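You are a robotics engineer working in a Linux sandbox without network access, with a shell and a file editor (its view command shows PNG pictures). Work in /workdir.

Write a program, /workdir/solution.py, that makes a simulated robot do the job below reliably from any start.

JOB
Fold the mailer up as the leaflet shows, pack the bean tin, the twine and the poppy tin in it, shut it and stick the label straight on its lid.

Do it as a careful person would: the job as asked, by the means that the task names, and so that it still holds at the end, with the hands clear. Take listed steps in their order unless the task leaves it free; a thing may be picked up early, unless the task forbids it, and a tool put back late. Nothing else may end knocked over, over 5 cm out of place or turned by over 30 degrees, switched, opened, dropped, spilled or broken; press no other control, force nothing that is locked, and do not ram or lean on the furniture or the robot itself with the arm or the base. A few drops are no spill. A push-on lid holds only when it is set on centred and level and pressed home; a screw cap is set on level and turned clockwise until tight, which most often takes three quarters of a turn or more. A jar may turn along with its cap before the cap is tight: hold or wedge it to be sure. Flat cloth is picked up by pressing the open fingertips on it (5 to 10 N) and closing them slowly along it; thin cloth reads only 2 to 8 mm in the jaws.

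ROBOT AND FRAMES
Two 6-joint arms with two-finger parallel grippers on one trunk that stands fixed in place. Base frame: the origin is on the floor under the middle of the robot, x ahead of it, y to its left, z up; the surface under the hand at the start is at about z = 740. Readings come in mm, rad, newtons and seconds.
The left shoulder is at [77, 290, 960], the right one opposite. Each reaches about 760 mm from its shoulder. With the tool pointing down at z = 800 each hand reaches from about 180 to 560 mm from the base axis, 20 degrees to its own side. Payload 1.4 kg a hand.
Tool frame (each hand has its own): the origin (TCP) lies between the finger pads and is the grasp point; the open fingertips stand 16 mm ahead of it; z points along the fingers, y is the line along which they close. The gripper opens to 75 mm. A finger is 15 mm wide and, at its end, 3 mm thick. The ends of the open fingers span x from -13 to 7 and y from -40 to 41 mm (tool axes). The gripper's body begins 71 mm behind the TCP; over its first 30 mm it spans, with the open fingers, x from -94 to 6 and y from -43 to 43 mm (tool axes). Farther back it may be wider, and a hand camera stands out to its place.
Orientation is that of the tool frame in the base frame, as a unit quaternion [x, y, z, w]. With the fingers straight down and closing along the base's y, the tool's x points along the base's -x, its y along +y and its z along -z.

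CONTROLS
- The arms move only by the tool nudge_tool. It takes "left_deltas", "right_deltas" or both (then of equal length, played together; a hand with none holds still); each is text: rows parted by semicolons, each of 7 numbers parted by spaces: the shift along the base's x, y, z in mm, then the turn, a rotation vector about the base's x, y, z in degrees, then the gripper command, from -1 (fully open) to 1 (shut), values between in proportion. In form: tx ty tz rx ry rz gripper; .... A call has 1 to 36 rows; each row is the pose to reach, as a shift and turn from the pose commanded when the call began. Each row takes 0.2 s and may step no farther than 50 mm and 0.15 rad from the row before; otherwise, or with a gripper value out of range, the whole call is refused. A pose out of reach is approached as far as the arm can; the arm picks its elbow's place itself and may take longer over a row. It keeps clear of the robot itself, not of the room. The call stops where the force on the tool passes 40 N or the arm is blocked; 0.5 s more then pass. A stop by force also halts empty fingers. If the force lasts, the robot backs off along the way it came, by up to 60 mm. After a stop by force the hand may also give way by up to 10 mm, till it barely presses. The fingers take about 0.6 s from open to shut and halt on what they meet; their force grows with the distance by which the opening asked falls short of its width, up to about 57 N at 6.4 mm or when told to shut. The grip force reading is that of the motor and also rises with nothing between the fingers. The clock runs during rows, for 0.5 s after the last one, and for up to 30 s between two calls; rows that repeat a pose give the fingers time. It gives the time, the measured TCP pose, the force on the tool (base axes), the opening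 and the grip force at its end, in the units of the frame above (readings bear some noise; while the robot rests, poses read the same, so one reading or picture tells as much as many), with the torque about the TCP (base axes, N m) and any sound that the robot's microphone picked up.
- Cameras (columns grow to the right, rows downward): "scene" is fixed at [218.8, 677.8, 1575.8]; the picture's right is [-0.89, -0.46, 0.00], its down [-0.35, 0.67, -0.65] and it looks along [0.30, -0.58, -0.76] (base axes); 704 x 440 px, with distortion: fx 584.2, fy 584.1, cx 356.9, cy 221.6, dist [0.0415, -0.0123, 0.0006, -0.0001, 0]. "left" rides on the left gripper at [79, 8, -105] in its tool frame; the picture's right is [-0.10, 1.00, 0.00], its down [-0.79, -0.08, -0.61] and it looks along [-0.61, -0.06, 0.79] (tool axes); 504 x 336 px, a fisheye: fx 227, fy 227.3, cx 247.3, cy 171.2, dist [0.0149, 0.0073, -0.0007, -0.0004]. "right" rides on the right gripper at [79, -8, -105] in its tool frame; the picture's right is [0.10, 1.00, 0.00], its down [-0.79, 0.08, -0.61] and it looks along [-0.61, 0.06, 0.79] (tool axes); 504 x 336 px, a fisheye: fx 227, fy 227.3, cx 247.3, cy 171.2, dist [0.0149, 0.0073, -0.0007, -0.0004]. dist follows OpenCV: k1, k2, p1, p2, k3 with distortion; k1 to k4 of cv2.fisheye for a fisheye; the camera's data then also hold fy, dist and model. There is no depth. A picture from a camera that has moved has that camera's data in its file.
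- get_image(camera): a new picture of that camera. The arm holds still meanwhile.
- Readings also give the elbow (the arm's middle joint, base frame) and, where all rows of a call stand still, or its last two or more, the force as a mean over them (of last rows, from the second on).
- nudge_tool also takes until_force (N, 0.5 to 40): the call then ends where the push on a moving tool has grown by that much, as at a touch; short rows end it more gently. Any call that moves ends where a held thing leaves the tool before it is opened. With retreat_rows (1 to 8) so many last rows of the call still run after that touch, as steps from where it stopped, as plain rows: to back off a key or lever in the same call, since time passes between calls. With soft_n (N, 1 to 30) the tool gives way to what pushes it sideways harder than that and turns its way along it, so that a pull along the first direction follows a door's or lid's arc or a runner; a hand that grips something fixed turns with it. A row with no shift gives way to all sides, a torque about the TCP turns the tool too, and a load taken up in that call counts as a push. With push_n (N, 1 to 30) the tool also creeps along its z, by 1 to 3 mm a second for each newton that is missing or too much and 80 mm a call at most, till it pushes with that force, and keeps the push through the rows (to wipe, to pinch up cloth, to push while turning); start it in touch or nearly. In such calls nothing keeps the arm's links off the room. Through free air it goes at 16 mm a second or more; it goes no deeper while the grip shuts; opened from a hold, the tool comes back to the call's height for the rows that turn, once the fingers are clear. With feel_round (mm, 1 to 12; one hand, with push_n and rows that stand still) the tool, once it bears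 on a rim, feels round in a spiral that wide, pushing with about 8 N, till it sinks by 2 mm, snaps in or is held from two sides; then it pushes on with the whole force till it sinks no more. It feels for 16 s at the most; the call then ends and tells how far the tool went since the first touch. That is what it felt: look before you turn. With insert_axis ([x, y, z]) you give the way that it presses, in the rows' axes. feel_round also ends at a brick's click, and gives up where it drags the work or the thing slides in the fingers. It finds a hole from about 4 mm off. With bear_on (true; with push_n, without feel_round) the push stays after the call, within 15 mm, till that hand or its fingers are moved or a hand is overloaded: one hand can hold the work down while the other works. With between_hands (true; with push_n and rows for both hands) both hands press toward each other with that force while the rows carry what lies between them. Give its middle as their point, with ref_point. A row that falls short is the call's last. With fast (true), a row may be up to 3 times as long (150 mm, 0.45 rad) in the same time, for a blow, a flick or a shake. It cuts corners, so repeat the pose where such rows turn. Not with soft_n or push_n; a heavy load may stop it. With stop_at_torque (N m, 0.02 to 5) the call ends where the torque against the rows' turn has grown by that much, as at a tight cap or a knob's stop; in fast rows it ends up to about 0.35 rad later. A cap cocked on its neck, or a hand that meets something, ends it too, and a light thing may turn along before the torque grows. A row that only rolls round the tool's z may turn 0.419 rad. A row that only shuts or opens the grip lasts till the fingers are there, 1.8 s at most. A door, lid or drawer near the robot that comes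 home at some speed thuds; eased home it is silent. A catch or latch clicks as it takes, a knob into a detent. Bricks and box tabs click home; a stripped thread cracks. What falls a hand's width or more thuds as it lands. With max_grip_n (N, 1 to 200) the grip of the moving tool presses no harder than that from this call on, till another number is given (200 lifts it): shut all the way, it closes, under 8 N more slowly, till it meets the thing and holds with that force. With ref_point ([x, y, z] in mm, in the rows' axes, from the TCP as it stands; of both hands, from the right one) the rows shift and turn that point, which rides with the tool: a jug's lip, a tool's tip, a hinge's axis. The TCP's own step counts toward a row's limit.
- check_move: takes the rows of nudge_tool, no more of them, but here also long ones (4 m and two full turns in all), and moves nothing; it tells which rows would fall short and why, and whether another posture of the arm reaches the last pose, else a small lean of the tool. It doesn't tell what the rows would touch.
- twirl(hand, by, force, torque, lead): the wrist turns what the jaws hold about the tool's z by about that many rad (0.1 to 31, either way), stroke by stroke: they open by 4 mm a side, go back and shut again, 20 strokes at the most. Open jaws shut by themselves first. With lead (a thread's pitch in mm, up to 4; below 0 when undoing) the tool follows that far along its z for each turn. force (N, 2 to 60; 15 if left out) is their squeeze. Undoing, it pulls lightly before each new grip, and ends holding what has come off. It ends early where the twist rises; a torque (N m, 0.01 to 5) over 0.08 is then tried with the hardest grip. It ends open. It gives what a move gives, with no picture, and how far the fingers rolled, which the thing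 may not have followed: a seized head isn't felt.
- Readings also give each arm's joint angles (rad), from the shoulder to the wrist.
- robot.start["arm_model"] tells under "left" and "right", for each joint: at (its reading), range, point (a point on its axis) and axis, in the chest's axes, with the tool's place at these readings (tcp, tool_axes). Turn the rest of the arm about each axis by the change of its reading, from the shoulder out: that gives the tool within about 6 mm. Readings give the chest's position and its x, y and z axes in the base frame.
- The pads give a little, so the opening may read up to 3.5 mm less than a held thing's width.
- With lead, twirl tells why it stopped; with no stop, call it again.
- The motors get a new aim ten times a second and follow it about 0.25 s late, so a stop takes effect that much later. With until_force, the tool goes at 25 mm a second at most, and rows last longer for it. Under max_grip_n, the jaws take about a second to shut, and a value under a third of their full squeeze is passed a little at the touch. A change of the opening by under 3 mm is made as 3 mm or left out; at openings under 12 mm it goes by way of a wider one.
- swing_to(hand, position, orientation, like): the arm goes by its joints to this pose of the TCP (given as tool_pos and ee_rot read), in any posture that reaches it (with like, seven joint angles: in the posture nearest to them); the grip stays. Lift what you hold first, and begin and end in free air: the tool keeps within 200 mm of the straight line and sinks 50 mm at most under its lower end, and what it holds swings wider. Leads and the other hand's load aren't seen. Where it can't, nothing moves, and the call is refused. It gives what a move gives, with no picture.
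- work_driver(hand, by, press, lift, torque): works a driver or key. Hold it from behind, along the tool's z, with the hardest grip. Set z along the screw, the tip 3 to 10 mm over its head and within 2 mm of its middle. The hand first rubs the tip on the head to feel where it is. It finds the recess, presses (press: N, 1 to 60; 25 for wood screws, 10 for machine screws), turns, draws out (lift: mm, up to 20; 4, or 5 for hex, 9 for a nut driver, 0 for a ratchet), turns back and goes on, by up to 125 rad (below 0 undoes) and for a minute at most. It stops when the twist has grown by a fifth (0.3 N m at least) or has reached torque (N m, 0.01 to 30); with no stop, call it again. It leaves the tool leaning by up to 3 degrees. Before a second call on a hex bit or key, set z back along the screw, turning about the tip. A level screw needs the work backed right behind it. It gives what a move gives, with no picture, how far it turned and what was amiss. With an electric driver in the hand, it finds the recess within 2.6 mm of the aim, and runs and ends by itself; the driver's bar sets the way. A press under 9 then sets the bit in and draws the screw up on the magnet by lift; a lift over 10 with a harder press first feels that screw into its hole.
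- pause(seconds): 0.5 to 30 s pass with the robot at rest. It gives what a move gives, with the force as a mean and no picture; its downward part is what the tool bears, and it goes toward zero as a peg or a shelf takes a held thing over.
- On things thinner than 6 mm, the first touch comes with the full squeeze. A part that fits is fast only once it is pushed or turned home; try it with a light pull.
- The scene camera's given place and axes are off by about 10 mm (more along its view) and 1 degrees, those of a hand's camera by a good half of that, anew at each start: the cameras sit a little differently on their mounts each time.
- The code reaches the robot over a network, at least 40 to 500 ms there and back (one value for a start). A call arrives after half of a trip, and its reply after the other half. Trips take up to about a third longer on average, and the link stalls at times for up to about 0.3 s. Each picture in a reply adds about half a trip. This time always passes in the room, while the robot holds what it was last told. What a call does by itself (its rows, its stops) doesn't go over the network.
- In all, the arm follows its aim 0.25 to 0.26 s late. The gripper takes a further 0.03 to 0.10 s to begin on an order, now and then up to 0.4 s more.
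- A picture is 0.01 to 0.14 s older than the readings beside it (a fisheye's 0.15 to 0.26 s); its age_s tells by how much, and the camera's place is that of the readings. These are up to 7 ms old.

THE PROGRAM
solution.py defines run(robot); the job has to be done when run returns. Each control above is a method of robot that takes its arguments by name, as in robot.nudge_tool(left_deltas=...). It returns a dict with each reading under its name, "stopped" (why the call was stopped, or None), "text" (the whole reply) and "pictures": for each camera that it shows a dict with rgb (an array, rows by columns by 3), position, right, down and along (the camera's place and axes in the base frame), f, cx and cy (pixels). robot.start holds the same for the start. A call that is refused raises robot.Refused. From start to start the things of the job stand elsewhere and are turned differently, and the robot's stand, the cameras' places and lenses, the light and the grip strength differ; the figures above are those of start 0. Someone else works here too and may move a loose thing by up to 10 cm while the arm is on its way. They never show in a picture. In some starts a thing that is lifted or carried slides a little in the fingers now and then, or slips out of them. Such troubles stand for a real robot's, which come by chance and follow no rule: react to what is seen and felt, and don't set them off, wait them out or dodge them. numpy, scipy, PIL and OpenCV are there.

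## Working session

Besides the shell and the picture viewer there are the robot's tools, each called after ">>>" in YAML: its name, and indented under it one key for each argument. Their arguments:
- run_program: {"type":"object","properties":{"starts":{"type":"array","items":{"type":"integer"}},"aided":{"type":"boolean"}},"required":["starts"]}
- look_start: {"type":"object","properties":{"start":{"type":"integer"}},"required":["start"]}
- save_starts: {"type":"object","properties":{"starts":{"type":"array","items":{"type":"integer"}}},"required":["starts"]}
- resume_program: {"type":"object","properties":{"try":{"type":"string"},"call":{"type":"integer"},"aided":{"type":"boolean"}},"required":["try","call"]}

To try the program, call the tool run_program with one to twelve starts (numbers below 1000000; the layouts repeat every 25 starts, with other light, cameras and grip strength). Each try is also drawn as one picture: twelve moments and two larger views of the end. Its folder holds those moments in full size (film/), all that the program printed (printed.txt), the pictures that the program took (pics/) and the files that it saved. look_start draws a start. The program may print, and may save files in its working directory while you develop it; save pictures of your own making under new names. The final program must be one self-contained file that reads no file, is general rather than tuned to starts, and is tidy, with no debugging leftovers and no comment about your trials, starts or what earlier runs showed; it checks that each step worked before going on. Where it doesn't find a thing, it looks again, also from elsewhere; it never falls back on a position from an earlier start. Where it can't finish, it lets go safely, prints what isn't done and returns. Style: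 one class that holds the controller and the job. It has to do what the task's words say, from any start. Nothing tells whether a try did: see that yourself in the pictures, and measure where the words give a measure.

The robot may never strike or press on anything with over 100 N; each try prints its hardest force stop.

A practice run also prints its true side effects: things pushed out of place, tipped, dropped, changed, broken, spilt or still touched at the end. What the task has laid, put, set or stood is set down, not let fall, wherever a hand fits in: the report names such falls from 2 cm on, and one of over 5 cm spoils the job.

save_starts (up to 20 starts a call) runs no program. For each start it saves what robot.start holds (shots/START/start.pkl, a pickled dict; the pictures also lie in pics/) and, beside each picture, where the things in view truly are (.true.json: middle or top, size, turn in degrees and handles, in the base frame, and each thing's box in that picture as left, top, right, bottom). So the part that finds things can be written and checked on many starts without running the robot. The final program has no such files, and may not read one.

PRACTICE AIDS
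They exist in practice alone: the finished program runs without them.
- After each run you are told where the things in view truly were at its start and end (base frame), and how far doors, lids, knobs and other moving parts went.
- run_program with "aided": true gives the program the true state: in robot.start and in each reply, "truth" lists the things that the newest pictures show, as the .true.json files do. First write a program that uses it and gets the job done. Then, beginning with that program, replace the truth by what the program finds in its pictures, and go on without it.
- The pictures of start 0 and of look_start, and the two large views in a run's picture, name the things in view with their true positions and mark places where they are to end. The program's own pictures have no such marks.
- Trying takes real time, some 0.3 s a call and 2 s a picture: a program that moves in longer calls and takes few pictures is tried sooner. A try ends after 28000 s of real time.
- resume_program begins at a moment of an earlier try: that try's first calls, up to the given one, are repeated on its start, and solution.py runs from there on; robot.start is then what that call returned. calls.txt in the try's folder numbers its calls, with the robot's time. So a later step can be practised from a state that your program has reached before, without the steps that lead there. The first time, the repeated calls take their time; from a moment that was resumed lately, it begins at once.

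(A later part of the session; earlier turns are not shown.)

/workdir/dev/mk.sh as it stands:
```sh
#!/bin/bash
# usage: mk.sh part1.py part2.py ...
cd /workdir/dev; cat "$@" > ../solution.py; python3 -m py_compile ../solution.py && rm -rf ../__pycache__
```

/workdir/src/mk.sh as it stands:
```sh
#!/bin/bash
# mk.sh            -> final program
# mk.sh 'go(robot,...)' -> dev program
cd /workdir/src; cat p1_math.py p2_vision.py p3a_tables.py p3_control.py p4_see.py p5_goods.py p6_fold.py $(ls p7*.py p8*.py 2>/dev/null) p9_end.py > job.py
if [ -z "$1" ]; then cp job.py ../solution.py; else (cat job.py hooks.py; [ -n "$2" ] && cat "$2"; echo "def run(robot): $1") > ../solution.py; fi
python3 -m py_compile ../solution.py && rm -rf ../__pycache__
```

```bash
cd /workdir; cat src/p3_control.py src/p3a_tables.py src/hooks.py src/show.sh mk.sh
```

```text
# ---------------------------------------------------------------- the controller and the job

def step(at=None, lean=None, **more):
    """A waypoint in the mailer's frame, with y outward on the moving hand's side; see MailerJob.waypoint."""
    return dict(at=at, lean=lean, **more)


def wait(rows):
    return step(rows=rows)


# Stances (fingertips, lean) from which a hand's camera sees the mailer.
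LOW_VIEW = (-15, 175, 170), (8, 8, -75)
HIGH_VIEW = (-30, 205, 235), (8, 28, -75)
FRONT_VIEW = (-70, 150, 235), (15, 15, -40)
LABEL_VIEW = (25, 65, 185), (0, 33, -90)
# Places of the fingertips that leave the scene camera's view free.
ASIDE = {'left': np.array([235, 50, 985.]), 'right': np.array([240, -500, 985.])}
UNKNOWNS = {'left': np.arange(42), 'right': np.arange(42, 84), 'scene': np.arange(84, 90)}


class MailerJob:
    def __init__(self, robot):
        self.robot = robot
        self.reading = robot.start
        self.random = np.random.default_rng(1)
        self.casts = {}
        self.clicks = 0
        self.reviving = False
        self.sights = []
        self.guess = np.zeros(90)
        self.guess_size = np.r_[ERROR_SIZES, ERROR_SIZES, [15] * 3, [0.025] * 3]
        self.calibration = self.guess.copy()
        self.state = flat_state(0, 0, 0)
        self.locked = {}
        self.holder = self.carried = None
        self.things = {}
        self.arms = {}
        for hand in HANDS:
            self.arms[hand] = Record(lag=FRICTION_LAG, bias=FRICTION_BIAS, trails=[], lean=(0, 0, 0), gap=FULL_GAP,
                                     astray=True, extra=np.zeros(3))
            self.take_over(hand)

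    # ------------------------------------------------------------ readings

    def read_pose(self, hand):
        return (np.array(self.reading[hand + '_tool_pos'], float),
                Rotation.from_quat(self.reading[hand + '_ee_rot']).as_matrix())

    def read_joints(self, hand):
        """The joint angles, and for each the way it last moved (it trails its command)."""
        joints = inverse(hand, *self.read_pose(hand))[0]
        return joints, np.tanh((inverse(hand, *self.arms[hand].sent)[0] - joints) / 0.008)

    def errors(self, hand):
        return self.calibration[UNKNOWNS[hand]]

    def pose(self, hand):
        """Where the fingertips are, and the tool's axes."""
        return true_pose(hand, self.errors(hand), *self.read_joints(hand))

    def opening(self, hand):
        return self.reading[hand + '_opening']

    def take_over(self, hand):
        """Go on from where the arm stands."""
        arm = self.arms[hand]
        arm.sent = self.read_pose(hand)
        arm.joints, arm.motion, arm.load = self.read_joints(hand)[0], np.zeros(6), np.zeros(6)
        arm.goal = self.pose(hand)

    def anchor(self, hand, turned=False):
        """Make the place where the fingertips have come to rest their goal."""
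        arm = self.arms[hand]
        tip, turn = self.pose(hand)
        arm.goal = tip, turn if turned else arm.goal[1]
        arm.joints = self.solve(hand, *arm.goal, arm.motion)

    # ------------------------------------------------------------ moving

    def solve(self, hand, tip, turn, motion):
        """Joint readings at which the fingertips really have this pose."""
        turn = within_reach(hand, tip, turn)
        aim, aim_turn = tip - turn @ TIP, turn
        for _ in range(3):
            got, got_turn = true_pose(hand, self.errors(hand), inverse(hand, aim, aim_turn)[0], motion)
            aim, aim_turn = aim + (tip - turn @ TIP) - (got - got_turn @ TIP), turn @ got_turn.T @ aim_turn
        tip = aim + aim_turn @ TIP
        turn = within_reach(hand, tip, aim_turn)
        joints, margin = inverse(hand, tip - turn @ TIP, turn)
        if margin < -0.3:
            raise RuntimeError(f'the {hand} hand cannot reach {np.round(tip)}')
        return joints

    def play(self, hand, plan, **options):
        """Run through (joints, gap, load), commanding ahead by the joints' friction and by their give under the load."""
        arm, rows = self.arms[hand], []
        for joints, gap, load in plan:
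            arm.motion = np.clip(arm.motion + (joints - arm.joints) / 0.002, -1, 1)
            arm.joints, arm.gap, arm.load = joints, gap, load
            ahead = joints + arm.bias + arm.motion * arm.lag + tip_jacobian(hand, joints) @ load / STIFFNESS
            pose = clear_of_trunk(*forward(hand, np.clip(ahead, JOINT_LOW + 0.01, JOINT_HIGH - 0.01)))
            rows.append((*pose, 1 - 2 * gap / FULL_GAP))
        for _ in range(12):
            rows = short_rows(arm.sent, rows)
            batch, rows = rows[:36], rows[36:]
            deltas = ';'.join(' '.join(f'{value:.2f}' for value in (
                *(place - arm.sent[0]), *np.degrees(rotvec(turn @ arm.sent[1].T)), grip)) for place, turn, grip in batch)
            self.reading = self.robot.nudge_tool(**{hand + '_deltas': deltas}, **options)
            stopped, text = self.reading['stopped'], self.reading['text']
            self.clicks += text.count('click')
            poses, arm.sent = [arm.sent, *batch], batch[-1][:2]
            slipped = re.search(r'row (\d+).*left the tool', text)
            short = re.search(r'out of reach.*?row (\d+).*?short by ([\d.]+) mm', text)
            if stopped:
                arm.sent = self.read_pose(hand)
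                self.press_again(OTHER[hand])
                if not slipped:
                    break
                rows = batch[int(slipped[1]) - 1:] + rows
            elif short:
                row, arm.astray = int(short[1]), True
                arm.sent = short_of(*poses[row - 1:row + 1], float(short[2]))
                rows = batch[row:] + rows
            if not rows:
                return True
        sent = arm.sent
        self.take_over(hand)
        arm.sent = sent
        return False

    def press_again(self, hand):
        """A stop of either hand makes both go slack."""
        arm = self.arms[hand]
        arm.sent = self.read_pose(hand)
        if arm.load.any() and not self.reviving:
            self.reviving = True
            self.play(hand, [(arm.joints, arm.gap, arm.load * share) for share in (0.5, 1)])
            self.reviving = False

    def glide(self, hand, *waypoints, **options):
        """Straight lines through waypoints in the room.

        Each may give: tip, turn, gap, load (force and torque to press with), pace (mm a row) and least rows.
        """
        arm, plan = self.arms[hand], []
        pose, gap, load, joints, motion = arm.goal, arm.gap, arm.load, arm.joints, arm.motion
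        for point in waypoints:
            goal = np.array(point.get('tip', pose[0]), float), point.get('turn', pose[1])
            gap, new_load = point.get('gap', gap), np.r_[point.get('load', load), 0, 0, 0][:6]
            count = max(int(strides(pose, goal, point.get('pace', 10), 0.1)) + 1, point.get('rows', 1))
            for k, part in enumerate(between(pose, goal, count), 1):
                before, joints = joints, self.solve(hand, *part, motion)
                motion = np.clip(motion + (joints - before) / 0.002, -1, 1)
                plan.append((joints, gap, load + (new_load - load) * k / count))
            pose, load = goal, new_load
        arm.goal = pose
        return self.play(hand, plan, **options)

    def sweep(self, hand, joints, gap=None):
        """Through free air, evenly in all joints."""
        arm = self.arms[hand]
        poses = [forward(hand, part) for part in np.linspace(arm.joints, joints, 11)]
        count = int(10 * max(strides(a, b, 40, 0.12) for a, b in zip(poses, poses[1:]))) + 1
        arm.goal = true_pose(hand, self.errors(hand), joints, np.zeros(6))
        return self.play(hand, [(part, arm.gap if gap is None else gap, np.zeros(6))
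                                for part in [*np.linspace(arm.joints, joints, count + 1)[1:], joints]])

    def swing(self, hand, place, turn):
        """Let the robot itself plan the way; this also makes its commanded pose known."""
        like = np.insert(inverse(hand, place, turn)[0], 2, 0)
        self.reading = self.robot.swing_to(hand=hand, position=place.tolist(), like=like.tolist(),
                                           orientation=Rotation.from_matrix(turn).as_quat().tolist())
        self.take_over(hand)
        if not self.reading['stopped']:
            self.arms[hand].sent = place, turn
        self.arms[hand].astray = False

    def travel(self, hand, tip, turn, gap=None):
        if self.arms[hand].astray:
            place, turn = self.read_pose(hand)
            self.swing(hand, place + (25 if place[2] < 940 else -25) * UP, turn)
        return self.sweep(hand, self.solve(hand, np.asarray(tip, float), turn, np.zeros(6)), gap)

    def slide(self, hand, end, turn, press):
        """Draw what the fingertips are on along the table, pushing harder for as long as they lag."""
        way, push = unit(end - self.arms[hand].goal[0]), 0.35 * press
        self.glide(hand, dict(load=-press * UP, rows=3))
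        for _ in range(4):
            self.glide(hand, dict(load=push * way - press * UP), dict(tip=end, turn=turn, pace=12), {})
            lag = (end - self.pose(hand)[0]) @ way
            if lag < 6:
                break
            push += min(2, 0.07 * lag)
        self.anchor(hand)

    def park(self, hand):
        self.travel(hand, [270, 430 * SIDE[hand], 985], leaning((0, 0, 0)))

    def go_aside(self, hand):
        self.travel(hand, ASIDE[hand], yawed(heading(ASIDE[hand] - shoulder(hand))) @ leaning((0, 0, 0)))

    # ------------------------------------------------------------ moving about the mailer

    def site(self, hand):
        """Origin and axes of the mailer's frame; for the right hand it is mirrored."""
        return np.r_[self.state[:2], TABLE + CARD / 2], yawed(self.state[5]) * [1, SIDE[hand], 1]

    def waypoint(self, hand, at=None, lean=None, push=None, twist=NO_PUSH, finger=0, **more):
        """A step as a waypoint in the room.

        `at` is where the middle of the fingertips is to be, or with `finger`, the point
        that far along the closing line; `push` and `twist` are what the hand presses with.
        """
        arm, side = self.arms[hand], SIDE[hand]
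        origin, axes = self.site(hand)
        if lean is not None:
            arm.lean = lean
        more['turn'] = axes @ leaning(arm.lean) * [1, side, 1]
        if at is not None:
            more['tip'] = origin + axes @ at - more['turn'][:, 1] * side * finger
        if push is not None:
            more['load'] = np.r_[axes @ push, side * axes @ twist]
        return more

    def move(self, hand, *steps, **options):
        return self.glide(hand, *(self.waypoint(hand, **one) for one in steps), **options)

    def fly(self, hand, at, lean, gap=None, finger=0):
        point = self.waypoint(hand, at, lean, finger=finger)
        return self.travel(hand, point['tip'], point['turn'], gap)

    def insist(self, hand, one):
        """A step with the extra push (4 N at most) that the lag in the steps before has asked for."""
        arm = self.arms[hand]
        point = self.waypoint(hand, **one)
        point['load'] = point['load'] + np.r_[arm.extra, 0, 0, 0]
        self.glide(hand, point, {})
        slopes = tip_jacobian(hand, arm.joints)[:, :3]
        give = 1000 * slopes.T @ (slopes / STIFFNESS[:, None]) + 1.5 * np.eye(3)
        lag = arm.goal[0] - self.pose(hand)[0]
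        extra = arm.extra + 0.7 * np.linalg.solve(give, unit(lag) * max(0, np.linalg.norm(lag) - 2))
        arm.extra = unit(extra) * min(4, np.linalg.norm(extra))

    def where(self, hand):
        """The fingertips in the mailer's frame."""
        origin, axes = self.site(hand)
        return axes.T @ (self.pose(hand)[0] - origin)

    def rise(self, hand, height):
        """Stop pressing and go up, drawing back as far as the arm's reach demands."""
        tip, turn = self.arms[hand].goal
        top, back = np.r_[tip[:2], max(tip[2], TABLE + height)], level(heading(shoulder(hand) - tip))
        top = max((top + back * k for k in range(0, 130, 10)), key=lambda place: min(0, reach_margin(hand, place, turn)))
        self.glide(hand, dict(load=NO_PUSH), dict(tip=top, pace=25))

    def bear_down(self, hand, force):
        """Press down and stay so; friction in the joints may trip the force stop, then press less."""
        for less in (0, 3, 6):
            if self.move(hand, step(push=(0, 0, less - force), rows=3)):
                return

    def hold_down(self, hand, at, lean, force, gap, height):
        self.fly(hand, (*at, height), lean, gap)
        self.move(hand, step((*at, 12), pace=20), step((*at, 3), pace=4))
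        self.bear_down(hand, force)

    def until(self, what, done, act, tries=3):
        """Act till `done` holds."""
        for attempt in range(tries):
            if done():
                return
            act(attempt)
        if not done():
            raise RuntimeError(what)

# ---------------------------------------------------------------- paths of the fingertips

# What the right hand passes low over, beside the blank.
HAND_ROOM = [(-140, 0), (-140, -185), (-65, -185), (-65, -292), (65, -292), (65, -200), (420, -175), (420, 0)]
# Back wall: (angle, distance behind the card, lean), then (angle, radius, distance, lean, push, drag to the crease).
BACK_SWEEP = ((20, 27, (30, 65, 0)), (40, 25, (25, 68, 10)), (60, 20, (15, 68, 15)), (80, 16, (10, 62, 10)),
              (100, 13, (8, 50, 0)), (120, 7, (0, 35, 0)))
BACK_PRESS = ((130, 170, 7, (-5, 25, 0), 1, 1), (135, 120, 6, (-6, 22, 0), 1.4, 1.4), (136, 80, 6, (-6, 22, 0), 2.2, 2.2),
              (138, 58, 5, (-6, 22, 0), 3, 2), (152, 58, 4, (-3, 18, 0), 5), (165, 58, 3, (0, 12, 0), 7),
              (172, 58, 2, (0, 12, 0), 10))
BACK_RELEASE = ((165, 58, 3, (0, 12, 0), 2), (138, 70, 8, (-6, 22, 0), 0), (120, 130, 10, (-8, 35, 0), 0),
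                (100, 200, 16, (5, 50, 0), 0), (80, 230, 25, (10, 55, 0), 0))
# Ears: (angle, distance behind the card, lean).
EAR_SWEEP = {'front': ((0, 6, (20, 15, -90)), (30, 9, (20, 30, -90)), (60, 11, (12, 40, -85)), (90, 10, (8, 42, -80)),
                       (120, 9, (6, 42, -80)), (145, 8, (5, 38, -80)), (160, 8, (5, 30, -80))),
             'back': ((0, 10, (0, 45, 10)), (30, 8, (0, 47, 25)), (60, 7, (10, 45, 35)), (90, 6, (20, 45, 40)),
                      (120, 4, (25, 48, 40)), (145, 5, (30, 45, 40)), (164, 5, (35, 42, 40)))}
# Side walls: (outer, top and inner crease, radius on the inner wall, lean, gap, push, drag).
ROLL_X = -12
ROLL_PATH = ((65, 5, 28, 15, 55, 30, 0.5, 0), (88, 8, 30, 15, 55, 60, 1, 0), (90, 20, 32, 15, 55, 70, 4),
             (90, 40, 34, 15, 55, 70, 5), (90, 60, 36, 17, 55, 70, 5), (90, 78, 40, 23, 48, 65, 4),
             (90, 84, 55, 31, 32, 48, 3), (90, 88, 70, 39, 14, 33, 2), (90, 88, 82, 45, 5, 26, 1))
RIDGE_LEAN = 15, 20, -50
# A strip that is bent already: (outer crease, radius on the outer wall, lean, gap, push).
STRADDLE_PATH = ((60, 55, 52, 75, 1), (75, 52, 45, 75, 1.5), (90, 48, 35, 75, 2), (90, 42, 20, 60, 2), (90, 36, 10, 45, 1.5),
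                 (90, 32, 5, 26, 1))
ROLLED = {'outer': 89.7, 'top': 82, 'inner': 98, 'front_ear': 89.6, 'back_ear': 89.6}

# Goods: the hand's pitch and axes, the gap that frees the thing, and the way down into the mailer.
PACKING = {'bean tin': (16, pitched(20) @ yawed(-90) @ leaning((16, 0, 0)), 55, ((12, 32, 57), (23, 32, 26), (27, 32, 14))),
           'twine': (15, leaning((15, 0, 0)), 64, ((-18, 28, 55), (-31, 28, 30), (-30, 28, 4), (-19, 28, 4))),
           'poppy tin': (20, leaning((20, 0, 0)), 57, ((-13, -42, 55), (-10, -42, 15), (-9, -42, 3)))}
# Wings: (angle, radius, gap, push, distance behind the card).
WING_SWEEP = ((0, 50, 75, 1.5, 6), (25, 50, 75, 1.5, 6), (50, 50, 75, 1.5, 5), (75, 50, 75, 1.5, 3),
              (100, 48, 75, 1.5, 3), (120, 46, 70, 1.5, 3), (140, 44, 50, 1, 2))
# Lid between the fingers: (lid, tuck flap, radius on the flap, gap, tool pitch, push on the flap, push on the lid).
LID_SWING = ((36, 112, 43, 44, 20, 2, 1.6), (45, 113, 42, 44, 25, 2.2, 2), (53, 114, 42, 44, 29, 2.3, 2.2),
             (60, 114, 41, 44, 33, 2.3, 2.2), (66, 112, 39, 44, 36, 2.2, 2.2))
# Lid under the back finger: (lid, radius, gap, tool pitch, push).
LID_PRESS = ((70, 84, 60, 20, 2.2), (73, 86, 75, 8, 2.2), (80, 88, 75, 5, 2.2), (88, 90, 75, 3, 3),
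             (90, 90, 75, 3, 6), (90, 90, 75, 3, 12))
# Label: the corner's way up and toward the label's middle.
PEEL = ((10, 1), (20, 4), (32, 9), (45, 15), (60, 22), (80, 30), (110, 40))
CORNER = np.array([14 - LABEL_LENGTH / 2, LABEL_WIDTH / 2 - 11, 0])
LID_HEIGHT = 75


def label_arc(angle, corner):
    """The held corner of a label that slopes at this angle, with its far edge in place on the lid."""
    return np.array([46 - 77 * np.cos(np.radians(angle)), CORNER[1] * corner, LID_HEIGHT + 2 + 77 * np.sin(np.radians(angle))])




# ================================================================ DEV ONLY
import pickle, glob, os, time, threading, _thread, traceback
np.set_printoptions(precision=1, suppress=True, linewidth=200)
def dbg(*a):
    with open('dbg.txt', 'a') as f: print(*a, file=f)
def watchdog(sec):
    def stop():
        _thread.interrupt_main(); time.sleep(30); os._exit(1)
    t = threading.Timer(sec, stop); t.daemon = True; t.start()
TRUE = {'front wall': 'front', 'back wall': 'back', 'lid': 'lid', 'tuck flap': 'tuck'}
for _h in HANDS:
    TRUE.update({f'{_h} {a}': f'{_h} {b}' for a, b in (('front ear', 'front_ear'), ('back ear', 'back_ear'), ('lid wing', 'wing'), ('outer wall', 'outer'), ('wall top', 'top'), ('inner wall', 'inner'))})
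def short(k): return k.replace('left ', 'L').replace('right ', 'R').replace('front_ear', 'fe').replace('back_ear', 'be')
class Spy:
    def __init__(s, robot, n): s.robot = robot; s.n = n; s.Refused = robot.Refused; s.start = robot.start; s.job = None; s.pics = 0
    def __getattr__(s, k):
        f = getattr(s.robot, k)
        def g(**kw):
            s.n += 1; r = f(**kw); s.job.note(r); s.pics += k == 'get_image'
            ex = [l for l in r['text'].split('\n') if not l.startswith(('time', 'left_', 'right_', 'chest', 'left joints', 'right joints', 'stops so', 'picture', 'truth'))]
            if k != 'get_image' and (ex or r['stopped']): dbg('   >>', s.n, str(ex)[:260])
            return r
        return g
class Dev(MailerJob):
    verbose = True; holder = carried = None; locked = {}; reviving = False; detail = (); quiet = ('prise', 'slide', 'pick', 'clear_away', 'hover'); correct = False
    def __init__(s, robot):
        s.truth = {}; s.fresh = {}; s.said = {}; s.gauge = None; s.views = []; s.looks = []; s.note(robot.start)
        super().__init__(Spy(robot, 0)); s.robot.job = s
    def __getstate__(s): return {k: v for k, v in s.__dict__.items() if k not in ('robot', 'views', 'looks', 'reading')}
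    def keep(s, name=None):
        s.calls = s.robot.n; os.makedirs('st', exist_ok=True); pickle.dump(s.__getstate__(), open(f'st/{name or s.calls}.pkl', 'wb'))
    def mark(s, name): s.keep(name); dbg('MARK', name, 'call', s.robot.n, 'real %.0f' % (time.time() - T0))
    def note(s, r):
        T = {t['name']: t for t in r.get('truth', [])}; s.truth.update(T); s.fresh = {TRUE[k[7:]]: t['now'] for k, t in T.items() if k[7:] in TRUE}
        m = T.get('mailer')
        if m:
            B = yawed(m['yaw'] + 90)
            for w, kids in (('back', ('lid', 'left back ear', 'right back ear')), ('front', ('left front ear', 'right front ear'))):
                for k in kids:
                    t = T.get('mailer ' + k)
                    if t and w not in s.fresh and m['tilt'] < 3:
                        if k == 'lid': v = B.T @ (np.array(t['pivot']) - m['centre']) - [61.3, 0, 0]
                        else: v = B.T @ t['axis']; v = v * np.sign(v[2] + 1e-6) * [1 if w == 'back' else -1, 1, 1]
                        if v[2] > 0.1: s.fresh[w] = np.degrees(np.arctan2(v[2], v[0]))
            s.fresh.update(x=m['centre'][0], y=m['centre'][1], yaw=wrapped(m['yaw'] + 90), tilt=m['tilt'])
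            if s.gauge is not None:
                p = s.mine(m['centre']); s.fresh.update(x=p[0], y=p[1], yaw=s.fresh['yaw'] + s.gauge[2])
        t, m = T.get('label'), T.get('mailer lid')
        if m and getattr(s, 'labelling', 0): s.lid = m
        if t and hasattr(s, 'lid'):
            m = s.lid; yaw = heading(m['axis']) + 90; v = yawed(yaw).T @ (np.array(t['centre']) - m['centre'])
            s.fresh.update(lx=v[0], ly=v[1], lz=t['centre'][2], lyaw=wrapped(t['yaw'] + 90 - yaw), ltilt=t['tilt'])
            if 'label feeder' in T: s.fresh.update(fx=T['label feeder']['centre'][0], fy=T['label feeder']['centre'][1])
    def label_on_lid(s):
        f = super().label_on_lid(); dbg(s.robot.n, 'LABEL seen', f and (np.round(f.place[:2], 1), round(f.yaw, 1)), 'true', [round(s.fresh.get(k, 99), 1) for k in ('lx', 'ly', 'lyaw', 'lid')], s.state[[0, 1, 5]]); return f
    def stick_label(s):
        s.labelling = 1; super().stick_label()
    def mine(s, p): return yawed(s.gauge[2]) @ (np.array(p, float) - s.gauge[0]) + s.gauge[1] if s.gauge is not None else np.array(p, float)
    def changes(s):
        a = {k: round(v) for k, v in s.fresh.items() if abs(v - s.said.get(k, 0)) > 1.6}; s.said.update(a)
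        return ' '.join('%s=%d' % (short(k), v) for k, v in a.items())
    def play(s, hand, plan, **o):
        ok = super().play(hand, plan, **o); s.keep(); tag = [f.name for f in traceback.extract_stack() if f.name not in ('play', 'glide', 'move', 'sweep', 'travel', 'fly', '<lambda>', '<genexpr>', 'insist', 'play2')][-1]
        if s.verbose and tag not in ('calibrate_hand', 'go_aside') + s.quiet:
            c = s.changes(); axes = s.site(hand)[1]; e = axes.T @ (s.pose(hand)[0] - s.arms[hand].goal[0])
            if c or tag in s.detail or not (tag in ('look', 'rise') or np.linalg.norm(e) < 7):
                dbg(s.robot.n, tag, hand[0], np.round(s.where(hand)), 'err', np.round(e), 'op %.0f' % s.opening(hand), *(['F', np.round(axes.T @ s.reading[hand + '_force'])] if np.abs(s.arms[hand].load[:3]).max() > 6 else []), *(['tilt %.1f gf %.0f' % (np.degrees(np.arcsin(s.pose(hand)[1][2, 1])), s.reading[hand + '_grip_force'])] if tag == 'prise' else []), c)
        if s.fresh.get('tilt', 0) > 50: raise RuntimeError('tipped')
        return ok
    def see(s, camera):
        v = super().see(camera); v.index = s.robot.pics - 1
        s.views.append(dict({k: getattr(v, k) for k in ('camera', 'lens', 'eye', 'axes', 'doubt', 'arms', 'given', 'index')}, cast=s.casts[camera], call=s.robot.n, fresh=dict(s.fresh), state=s.state.copy(),
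                            things={k: (s.mine(t['centre']), t['yaw'] + (s.gauge[2] if s.gauge else 0), t['tilt']) for k, t in s.truth.items() if k in (*GOODS, 'label')}))
        s.keep(); return v
    def learn(s, view):
        ok = super().learn(view)
        if not ok: dbg('  learn failed', s.robot.n, view.camera)
        return ok
    def calibrate(s, counts):
        v = super().calibrate(counts); m = s.truth.get('mailer')
        dbg('calibrated', {c: '%.1f' % np.mean([np.sum(s.misfit(k, s.calibration) ** 2) / 6 for k in s.sights if k.camera == c] or [0]) for c in UNKNOWNS}, s.state[[0, 1, 5]], m and (m['centre'], m['yaw'] + 90))
        for h in HANDS: dbg('   ', h, 'lag', s.arms[h].lag * 1e3, 'bias', s.arms[h].bias * 1e3, 'foot', s.errors(h)[30:33], 'cam', s.errors(h)[6:9])
        if m:
            a = np.array(s.truth['mailer left inner wall']['pivot']) - s.truth['mailer right inner wall']['pivot'] if all(f'mailer {h} inner wall' in s.truth for h in HANDS) else level(m['yaw'] + 180)
            yaw = heading(a) - 90; yaw = yaw if abs(wrapped(yaw - m['yaw'] - 90)) < 0.7 else m['yaw'] + 90
            s.gauge = np.r_[m['centre'][:2], 0], np.r_[s.state[:2], 0], wrapped(s.state[5] - yaw)
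        return v
    def survey_table(s, view): super().survey_table(view); dbg(s.table)
    def spot(s, view, name):
        f = super().spot(view, name); t = s.truth.get(name)
        dbg(s.robot.n, 'spot', name, view.camera, f and (f.place[:2], round(f.yaw), round(f.miss, 1)), 'err', f and t and ((f.place - s.mine(t['centre']))[:2], round(wrapped(f.yaw - t['yaw'] - (90 if name == 'label' else 0), 180)))); return f
    def estimate(s, views, unsure):
        fit = super().estimate(views, unsure); s.last = Record(found=fit.found, share=fit.share, spread=fit.spread)
        s.looks.append(dict(views=[v.index for v in views], unsure=unsure, locked=dict(s.locked), prior=s.state.copy(), fit=fit.state.copy(), fresh=dict(s.fresh))); return fit
    def look(s, hand, stance=HIGH_VIEW, unsure=None):
        try: super().look(hand, stance, unsure)
        except RuntimeError as e:
            dbg('LOOK FAILED', e)
            if not (s.correct and s.fresh): raise
        true = {}
        for v in s.views[-3:]: true.update(v['fresh'])
        bad = {k: s.angle(k) - v for k, v in true.items() if k in SLOT and abs(s.angle(k) - v) > (1.4 if k in ('x', 'y', 'yaw') else 2.5 if k in (unsure or ()) or k in ('front', 'back') else 6)}
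        dbg(s.robot.n, 'LOOK', hand[0], '%d %.2f' % (s.last.found, s.last.share), ' '.join('%s=%.0f' % (short(k), s.angle(k)) for k in unsure or ()), '| off:', ' '.join('%s%+.0f' % (short(k), v) for k, v in bad.items()), '|', s.changes())
        if s.correct and true.get('tilt', 0) < 4: s.expect({k: true[k] for k, v in bad.items() if abs(v) > 4})
        s.keep()
    def carry_out(s, name, stage):
        ok = super().carry_out(name, stage)
        if ok: s.mark(stage.__name__)
        s.save(); return ok
    def withdraw(s): dbg('SETBACK', traceback.format_exc().strip().split('\n')[-1], [f.name for f in traceback.extract_tb(__import__('sys').exc_info()[2])]); super().withdraw()
    def stages(s):
        L = super().stages(); names = [f.__name__ for _, f in L]
        return [a for a in L[names.index(s.first) if s.first else 0:names.index(s.final) + 1 if s.final else None]]
    def save(s): pickle.dump((s.views, s.looks), open('log.pkl', 'wb'))
def begin(robot, state=None):
    global T0; T0 = time.time()
    if state is None: return Dev(robot)
    D = [pickle.load(open(glob.glob('/workdir/runs/%s*/st/%s.pkl' % tuple(one.split('/')))[0], 'rb')) for one in state.split('|')]
    d = Dev.__new__(Dev); d.__dict__.update(min(D, key=lambda k: sum(min(np.linalg.norm(k['arms'][h].sent[0] - robot.start[h + '_tool_pos']), np.linalg.norm(forward(h, k['arms'][h].joints)[0] - robot.start[h + '_tool_pos'])) for h in HANDS)))
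    d.views = []; d.looks = []; d.robot = Spy(robot, d.calls); d.robot.job = d; d.reading = robot.start; return d
def go(robot, state=None, first=None, final=None, limit=2400, extra=None, until=None):
    if until: limit = until - time.time()
    if until and limit < 420: return
    watchdog(limit); d = begin(robot, state); d.first = first; d.final = final
    try: extra(d) if extra else d.work()
    except BaseException: dbg(traceback.format_exc()); print(traceback.format_exc()[-600:])
    dbg('END', d.robot.n, 'real %.0f' % (time.time() - T0)); d.save()
#!/bin/bash
# show.sh RUN [from-pattern] [width]
for d in /workdir/runs/$1*; do echo == $(basename $d); sed 's/np.float64//g; s/array//g; s/\. / /g; s/\.\]/]/g; s/\[ */[/g; s/  */ /g' $d/dbg.txt | awk -v pat="${2:-.}" '$0~pat{p=1} p' | cut -c1-${3:-160}; donecat: mk.sh: No such file or directory
```

```bash
cd /workdir; cat src/p4_see.py src/p9_end.py
```

```text
    # ------------------------------------------------------------ seeing

    def arm_spheres(self, hand):
        """Balls (x, y, z, radius) that cover an arm."""
        place, turn, points, _ = chain(hand, self.read_joints(hand)[0])
        links = np.vstack([np.linspace(points[k], points[k + 1], 6) for k in (1, 2, 3)])
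        half = self.opening(hand) / 2
        parts = np.array([(-44, 0, -140, 45), (-44, 0, -85, 62), (-20, 0, -35, 28 + half / 2), (0, half, 0, 16),
                          (0, -half, 0, 16), (85, 0, -113, 30), (35, 0, -116, 20)])
        return np.vstack([np.c_[links, np.full(len(links), 55)], np.c_[place + parts[:, :3] @ turn.T, parts[:, 3]]])

    def camera_pose(self, sight, calibration):
        values = calibration[UNKNOWNS[sight.camera]]
        if sight.camera == 'scene':
            return sight.given[0] + values[:3], rotation(values[3:]) @ sight.given[1]
        return hand_camera(sight.camera, values, *true_pose(sight.camera, values, *sight.given))

    def see(self, camera):
        """A new picture with its colour layers and the camera's pose."""
        picture = self.robot.get_image(camera=camera)['pictures'][camera]
        if self.casts.get(camera) is None:
            self.casts[camera] = colour_cast(picture['rgb'])
        view = Record(camera=camera, lens={key: picture[key] for key in ('model', 'dist', 'f', 'fy', 'cx', 'cy')},
                      **colour_layers(picture['rgb'], 0 if self.casts[camera] is None else self.casts[camera]))
        if camera == 'scene':
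            left, _, right = np.linalg.svd(np.column_stack([picture[key] for key in ('right', 'down', 'along')]))
            view.given, view.doubt = (np.array(picture['position'], float), left @ right), (1, 0.001)
        else:
            view.given = self.read_joints(camera)
            view.doubt = (4, 0.012) if self.arms[camera].load.any() else (1, 0.003)
        view.usable = usable_part(view)
        view.arms = np.vstack([self.arm_spheres(hand) for hand in HANDS if hand != camera])
        view.eye, view.axes = self.camera_pose(view, self.calibration)
        return view

    def angle(self, crease):
        return self.state[SLOT[crease]]

    def expect(self, angles):
        for crease, angle in angles.items():
            self.state[SLOT[crease]] = angle

    def estimate(self, views, unsure):
        """Fit the mailer to pictures; `unsure` gives the range of the creases that may have changed much."""
        state = self.state.copy()
        spread = np.r_[12, 12, 0.7, 0.6, 0.6, 4, 0.3, np.full(len(PARTS) - 1, 4.)]
        for crease in unsure:
            spread[SLOT[crease]] = 10
        for crease, angle in self.locked.items():
            state[SLOT[crease]], spread[SLOT[crease]] = angle, 0.2
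        for reaches in ((12, 7), (7, 4, 3)):
            for crease, (low, high) in unsure.items():
                trials = np.tile(state, (int((high - low) / 4) + 2, 1))
                trials[1:, SLOT[crease]] = np.linspace(low, high, len(trials) - 1)
                if crease == 'base':
                    trials[:, SLOT['back']] = np.maximum(trials[:, SLOT['back']], trials[:, SLOT['base']])
                often_hidden = crease.endswith(('ear', 'wing'))
                state = best_state(views, trials, 0.4 * often_hidden * np.abs(trials[:, SLOT[crease]] - self.angle(crease)))
            fit = fit_edges(views, state, spread, reaches)
            state = fit.state
        return fit

    def look(self, hand, stance=HIGH_VIEW, unsure=None):
        """Find the mailer's place and folds anew, if need be from elsewhere and all over the table."""
        unsure = {crease: span for crease, span in (unsure or {}).items() if crease not in self.locked}
        for where in (stance, FRONT_VIEW, HIGH_VIEW):
            self.fly(hand, *where)
            views = [self.see(camera) for camera in (hand, OTHER[hand], 'scene')]
            fit, known = self.estimate(views, unsure), self.state
            for view in (views[0], views[2]):
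                if fit.share < 0.55:
                    self.state = search_table(view, known, range(-60, 61, 5))
                    fit = max(fit, self.estimate(views, unsure), key=lambda one: one.found)
            self.state = known
            if fit.share >= 0.55 and fit.found > 40:
                self.state = fit.state
                return
        raise RuntimeError('the mailer cannot be made out')

    # ------------------------------------------------------------ calibration on the flat mailer

    def misfit(self, sight, calibration):
        """Weighted gap between where the model puts a camera and where its picture of the blank does."""
        x, y, yaw = calibration[sight.blank]
        eye, axes = self.camera_pose(sight, calibration)
        return sight.weight @ np.r_[eye - [x, y, 0] - yawed(yaw) @ sight.eye, rotvec(axes @ (yawed(yaw) @ sight.axes).T)]

    def measure_blank(self, view):
        """The camera's pose as the outline of the flat blank tells it."""
        view.doubt = 20, 0.08
        fit = fit_edges([view], self.state, np.zeros(len(SLOT)), (20, 14, 9, 5, 3, 3))
        if fit.share < 0.7:
            seen = search_table(view, self.state, range(-12, 13, 3))
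            turn = yawed(self.state[5] - seen[5])
            view.eye, view.axes = self.state[:3] + turn @ (view.eye - seen[:3]), turn @ view.axes
            fit = fit_edges([view], self.state, np.zeros(len(SLOT)), (20, 14, 9, 5, 3, 3))
        return fit

    def learn(self, view):
        """Add a picture of the flat blank to the calibration."""
        fit = self.measure_blank(view)
        if fit.share < 0.7 or fit.found < 60:
            return False
        view, back = corrected(view, fit.camera), yawed(-self.state[5])
        cover = fit.camera_cover + np.diag([0.4] * 3 + [0.0015] * 3) ** 2
        sight = Record(camera=view.camera, given=view.given, blank=len(self.guess) - np.array([3, 2, 1]),
                       eye=back @ (view.eye - [*self.state[:2], 0]), axes=back @ view.axes,
                       weight=np.linalg.cholesky(np.linalg.inv(cover)).T)
        sight.columns = np.r_[UNKNOWNS[view.camera], sight.blank]
        nudges = np.diag(self.guess_size)[sight.columns] / 100
        sight.slopes = np.column_stack([self.misfit(sight, self.calibration + nudge) - self.misfit(sight, self.calibration - nudge)
                                        for nudge in nudges]) * 50
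        self.sights.append(sight)
        self.adjust()
        return True

    def adjust(self):
        """Robust least squares over all sights for both arms, the scene camera and the blank's places."""
        for forgiving in (False, True):
            normal, pull = np.eye(len(self.guess)), (self.guess - self.calibration) / self.guess_size
            misfits = [self.misfit(sight, self.calibration) for sight in self.sights]
            scatter = max(1, np.median([misfit @ misfit for misfit in misfits]) / 5)
            for sight, misfit in zip(self.sights, misfits):
                weight = 1 / (scatter + misfit @ misfit / 60) if forgiving else 1
                normal[np.ix_(sight.columns, sight.columns)] += weight * sight.slopes.T @ sight.slopes
                pull[sight.columns] -= weight * sight.slopes.T @ misfit
            self.calibration = self.calibration + np.linalg.solve(normal, pull) * self.guess_size
        self.state = flat_state(*self.calibration[-3:])

    def safe_pose(self, hand, joints):
        """Whether the hand is well off the table, the label feeder, the leaflet and the trunk."""
        place, turn = forward(hand, joints)
        x, y, z = (place + HAND_CORNERS @ turn.T).T
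        return bool(np.all((z > np.where((y > 160) | (x < 205), 885, 800)) & (x < 610)))

    def viewpoint(self, hand):
        """Joint angles for a picture of the blank from a random side, safely reached."""
        centre, axes = self.site('left')
        for _ in range(3000):
            tip = centre + axes @ self.random.uniform((-60, -130, 65), (140, 130, 180))
            turn = yawed(heading(tip - shoulder(hand))) @ leaning(self.random.uniform((-8, -42, -105), (40, 42, 105)))
            joints, margin = inverse(hand, tip - turn @ TIP, turn)
            eye, camera = hand_camera(hand, np.zeros(42), tip, turn)
            x, y, _ = axes.T @ (eye + camera[:, 2] * (TABLE - eye[2]) / min(camera[2, 2], -0.1) - centre)
            if margin > 0.08 and camera[2, 2] < -0.55 and eye[2] > 860 and -60 < x < 240 and abs(y) < 150 and all(
                    self.safe_pose(hand, part) for part in np.linspace(self.arms[hand].joints, joints, 12)[1:]):
                return joints
        raise RuntimeError('there is no room to look at the mailer')

    def learn_friction(self, hand):
        """How far each joint trails its command in either direction."""
        arm = self.arms[hand]
        arm.trails.append((arm.motion, inverse(hand, *arm.sent)[0] - self.read_joints(hand)[0]))
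        motions, trails = np.moveaxis(arm.trails, 0, -1)
        low, high = (np.array([np.median([*trails[k][motions[k] * sign > 0.9], FRICTION_BIAS[k] + sign * FRICTION_LAG[k]])
                               for k in range(6)]) for sign in (-1, 1))
        arm.bias, arm.lag = (high + low) / 2, (high - low) / 2

    def find_blank(self):
        """The flat mailer as the scene camera sees it, with the arms out of the way."""
        for hand in ('right', 'left'):
            self.go_aside(hand)
        for _ in range(3):
            view = self.see('scene')
            view.doubt = view.doubt if self.sights else (15, 0.025)
            state = search_table(view, flat_state(400, 0, 0), range(-180, 180, 5))
            fit = fit_edges([view], state, np.r_[20, 20, 0, 0, 0, 5, np.zeros(len(PARTS))], (12, 8, 5, 3, 3))
            if fit.share > 0.6 and fit.found > 80:
                self.state = fit.state
                return view
        raise RuntimeError('the flat mailer is not found')

    def calibrate(self, counts):
        """Picture the flat blank from many sides; begin again if it is moved meanwhile."""
        view = self.find_blank()
        for _ in range(3):
            before = list(self.sights), self.guess, self.guess_size, self.calibration
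            place = self.state[[0, 1, 5]]
            self.guess, self.calibration = np.r_[self.guess, place], np.r_[self.calibration, place]
            self.guess_size = np.r_[self.guess_size, 50, 50, 5]
            self.learn(view)
            learnt = [self.calibrate_hand(hand, count) for hand, count in counts.items()]
            assumed = self.state
            view = self.find_blank()
            if all(learnt) and np.all(np.abs(self.state - assumed)[[0, 1, 5]] < (4, 4, 1.2)):
                return view
            self.sights, self.guess, self.guess_size, self.calibration = before
            view = self.find_blank()
        raise RuntimeError('the arms cannot be calibrated')

    def calibrate_hand(self, hand, count):
        self.park(OTHER[hand])
        self.travel(hand, [350, 130 * SIDE[hand], 940], leaning((0, 0, 0)), FULL_GAP)
        good = 0
        for _ in range(2 * count):
            if good < count:
                self.sweep(hand, self.viewpoint(hand))
                self.learn_friction(hand)
                good += self.learn(self.see(hand))
        self.travel(hand, [350, 130 * SIDE[hand], 960], leaning((0, 0, 0)))
        self.travel(hand, [300, 300 * SIDE[hand], 985], leaning((0, 0, 0)))
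        return good == count

    def survey_table(self, view):
        """The table's near and right edges, and how far it is free behind the mailer."""
        top = cv2.morphologyEx(np.uint8(from_above(view, view.wood | view.green) > 0.5), cv2.MORPH_CLOSE, np.ones((3, 3), np.uint8))
        regions = cv2.connectedComponents(top)[1]
        top = regions == np.bincount(regions[top > 0]).argmax()
        wood = top & (from_above(view, view.wood) > 0.5)
        x, y = map_points()[:, 0, 0], map_points()[0, :, 1]
        lane = top[x > 600][:, (y > -130) & (y < 60)]
        self.table = Record(near=x[np.argmax(wood.sum(1) > 12)], right=y[np.argmax(wood.sum(0) > 20)],
                            far=np.percentile(x[x > 600][lane.argmin(0)], 35) - MAP_CELL / 2)


    # ------------------------------------------------------------ the job

    def stages(self):
        return [('making room', self.prepare), ('breaking the creases', self.break_creases),
                ('the front wall', self.raise_front_wall), ('the back wall', self.raise_back_wall),
                ('the ears', self.fold_ears), ('the right wall', self.roll_right_wall), ('the left wall', self.roll_left_wall),
                ('packing', self.pack), ('the wings', self.fold_wings), ('shutting the lid', self.shut),
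                ('laying the label', self.stick_label), ('pressing the label on', self.press_label)]

    def withdraw(self):
        """Set down what is carried, open both hands and take them up."""
        self.holder = None
        for hand in HANDS:
            try:
                if hand == 'right' and self.carried and self.holding():
                    self.rise(hand, 130)
                    self.set_aside()
                self.glide(hand, dict(load=NO_PUSH, rows=2), dict(gap=max(self.opening(hand), 40), rows=4), max_grip_n=200)
                self.rise(hand, 200)
            except (RuntimeError, self.robot.Refused) as trouble:
                print(f'The {hand} hand could not withdraw: {trouble}')
        self.carried = None

    def take_stock(self):
        """After a setback, see how the mailer stands now."""
        self.fly('left', *HIGH_VIEW)
        self.look('right', HIGH_VIEW, {'front': (0, 100), 'back': (0, 100)})

    def carry_out(self, name, stage):
        """Run a stage, and after a setback once more; False if it stays undone."""
        for attempt in range(2):
            try:
                if attempt and stage != self.prepare:
                    self.take_stock()
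                stage()
                return True
            except (RuntimeError, ValueError, self.robot.Refused) as trouble:
                print(f'Setback in {name}: {trouble}.')
                self.withdraw()
        return False

    def work(self):
        stages = self.stages()
        while stages and self.carry_out(*stages[0]):
            del stages[0]
        if stages:
            print(f'Not done: {", ".join(name for name, _ in stages)}.')


def run(robot):
    MailerJob(robot).work()
```

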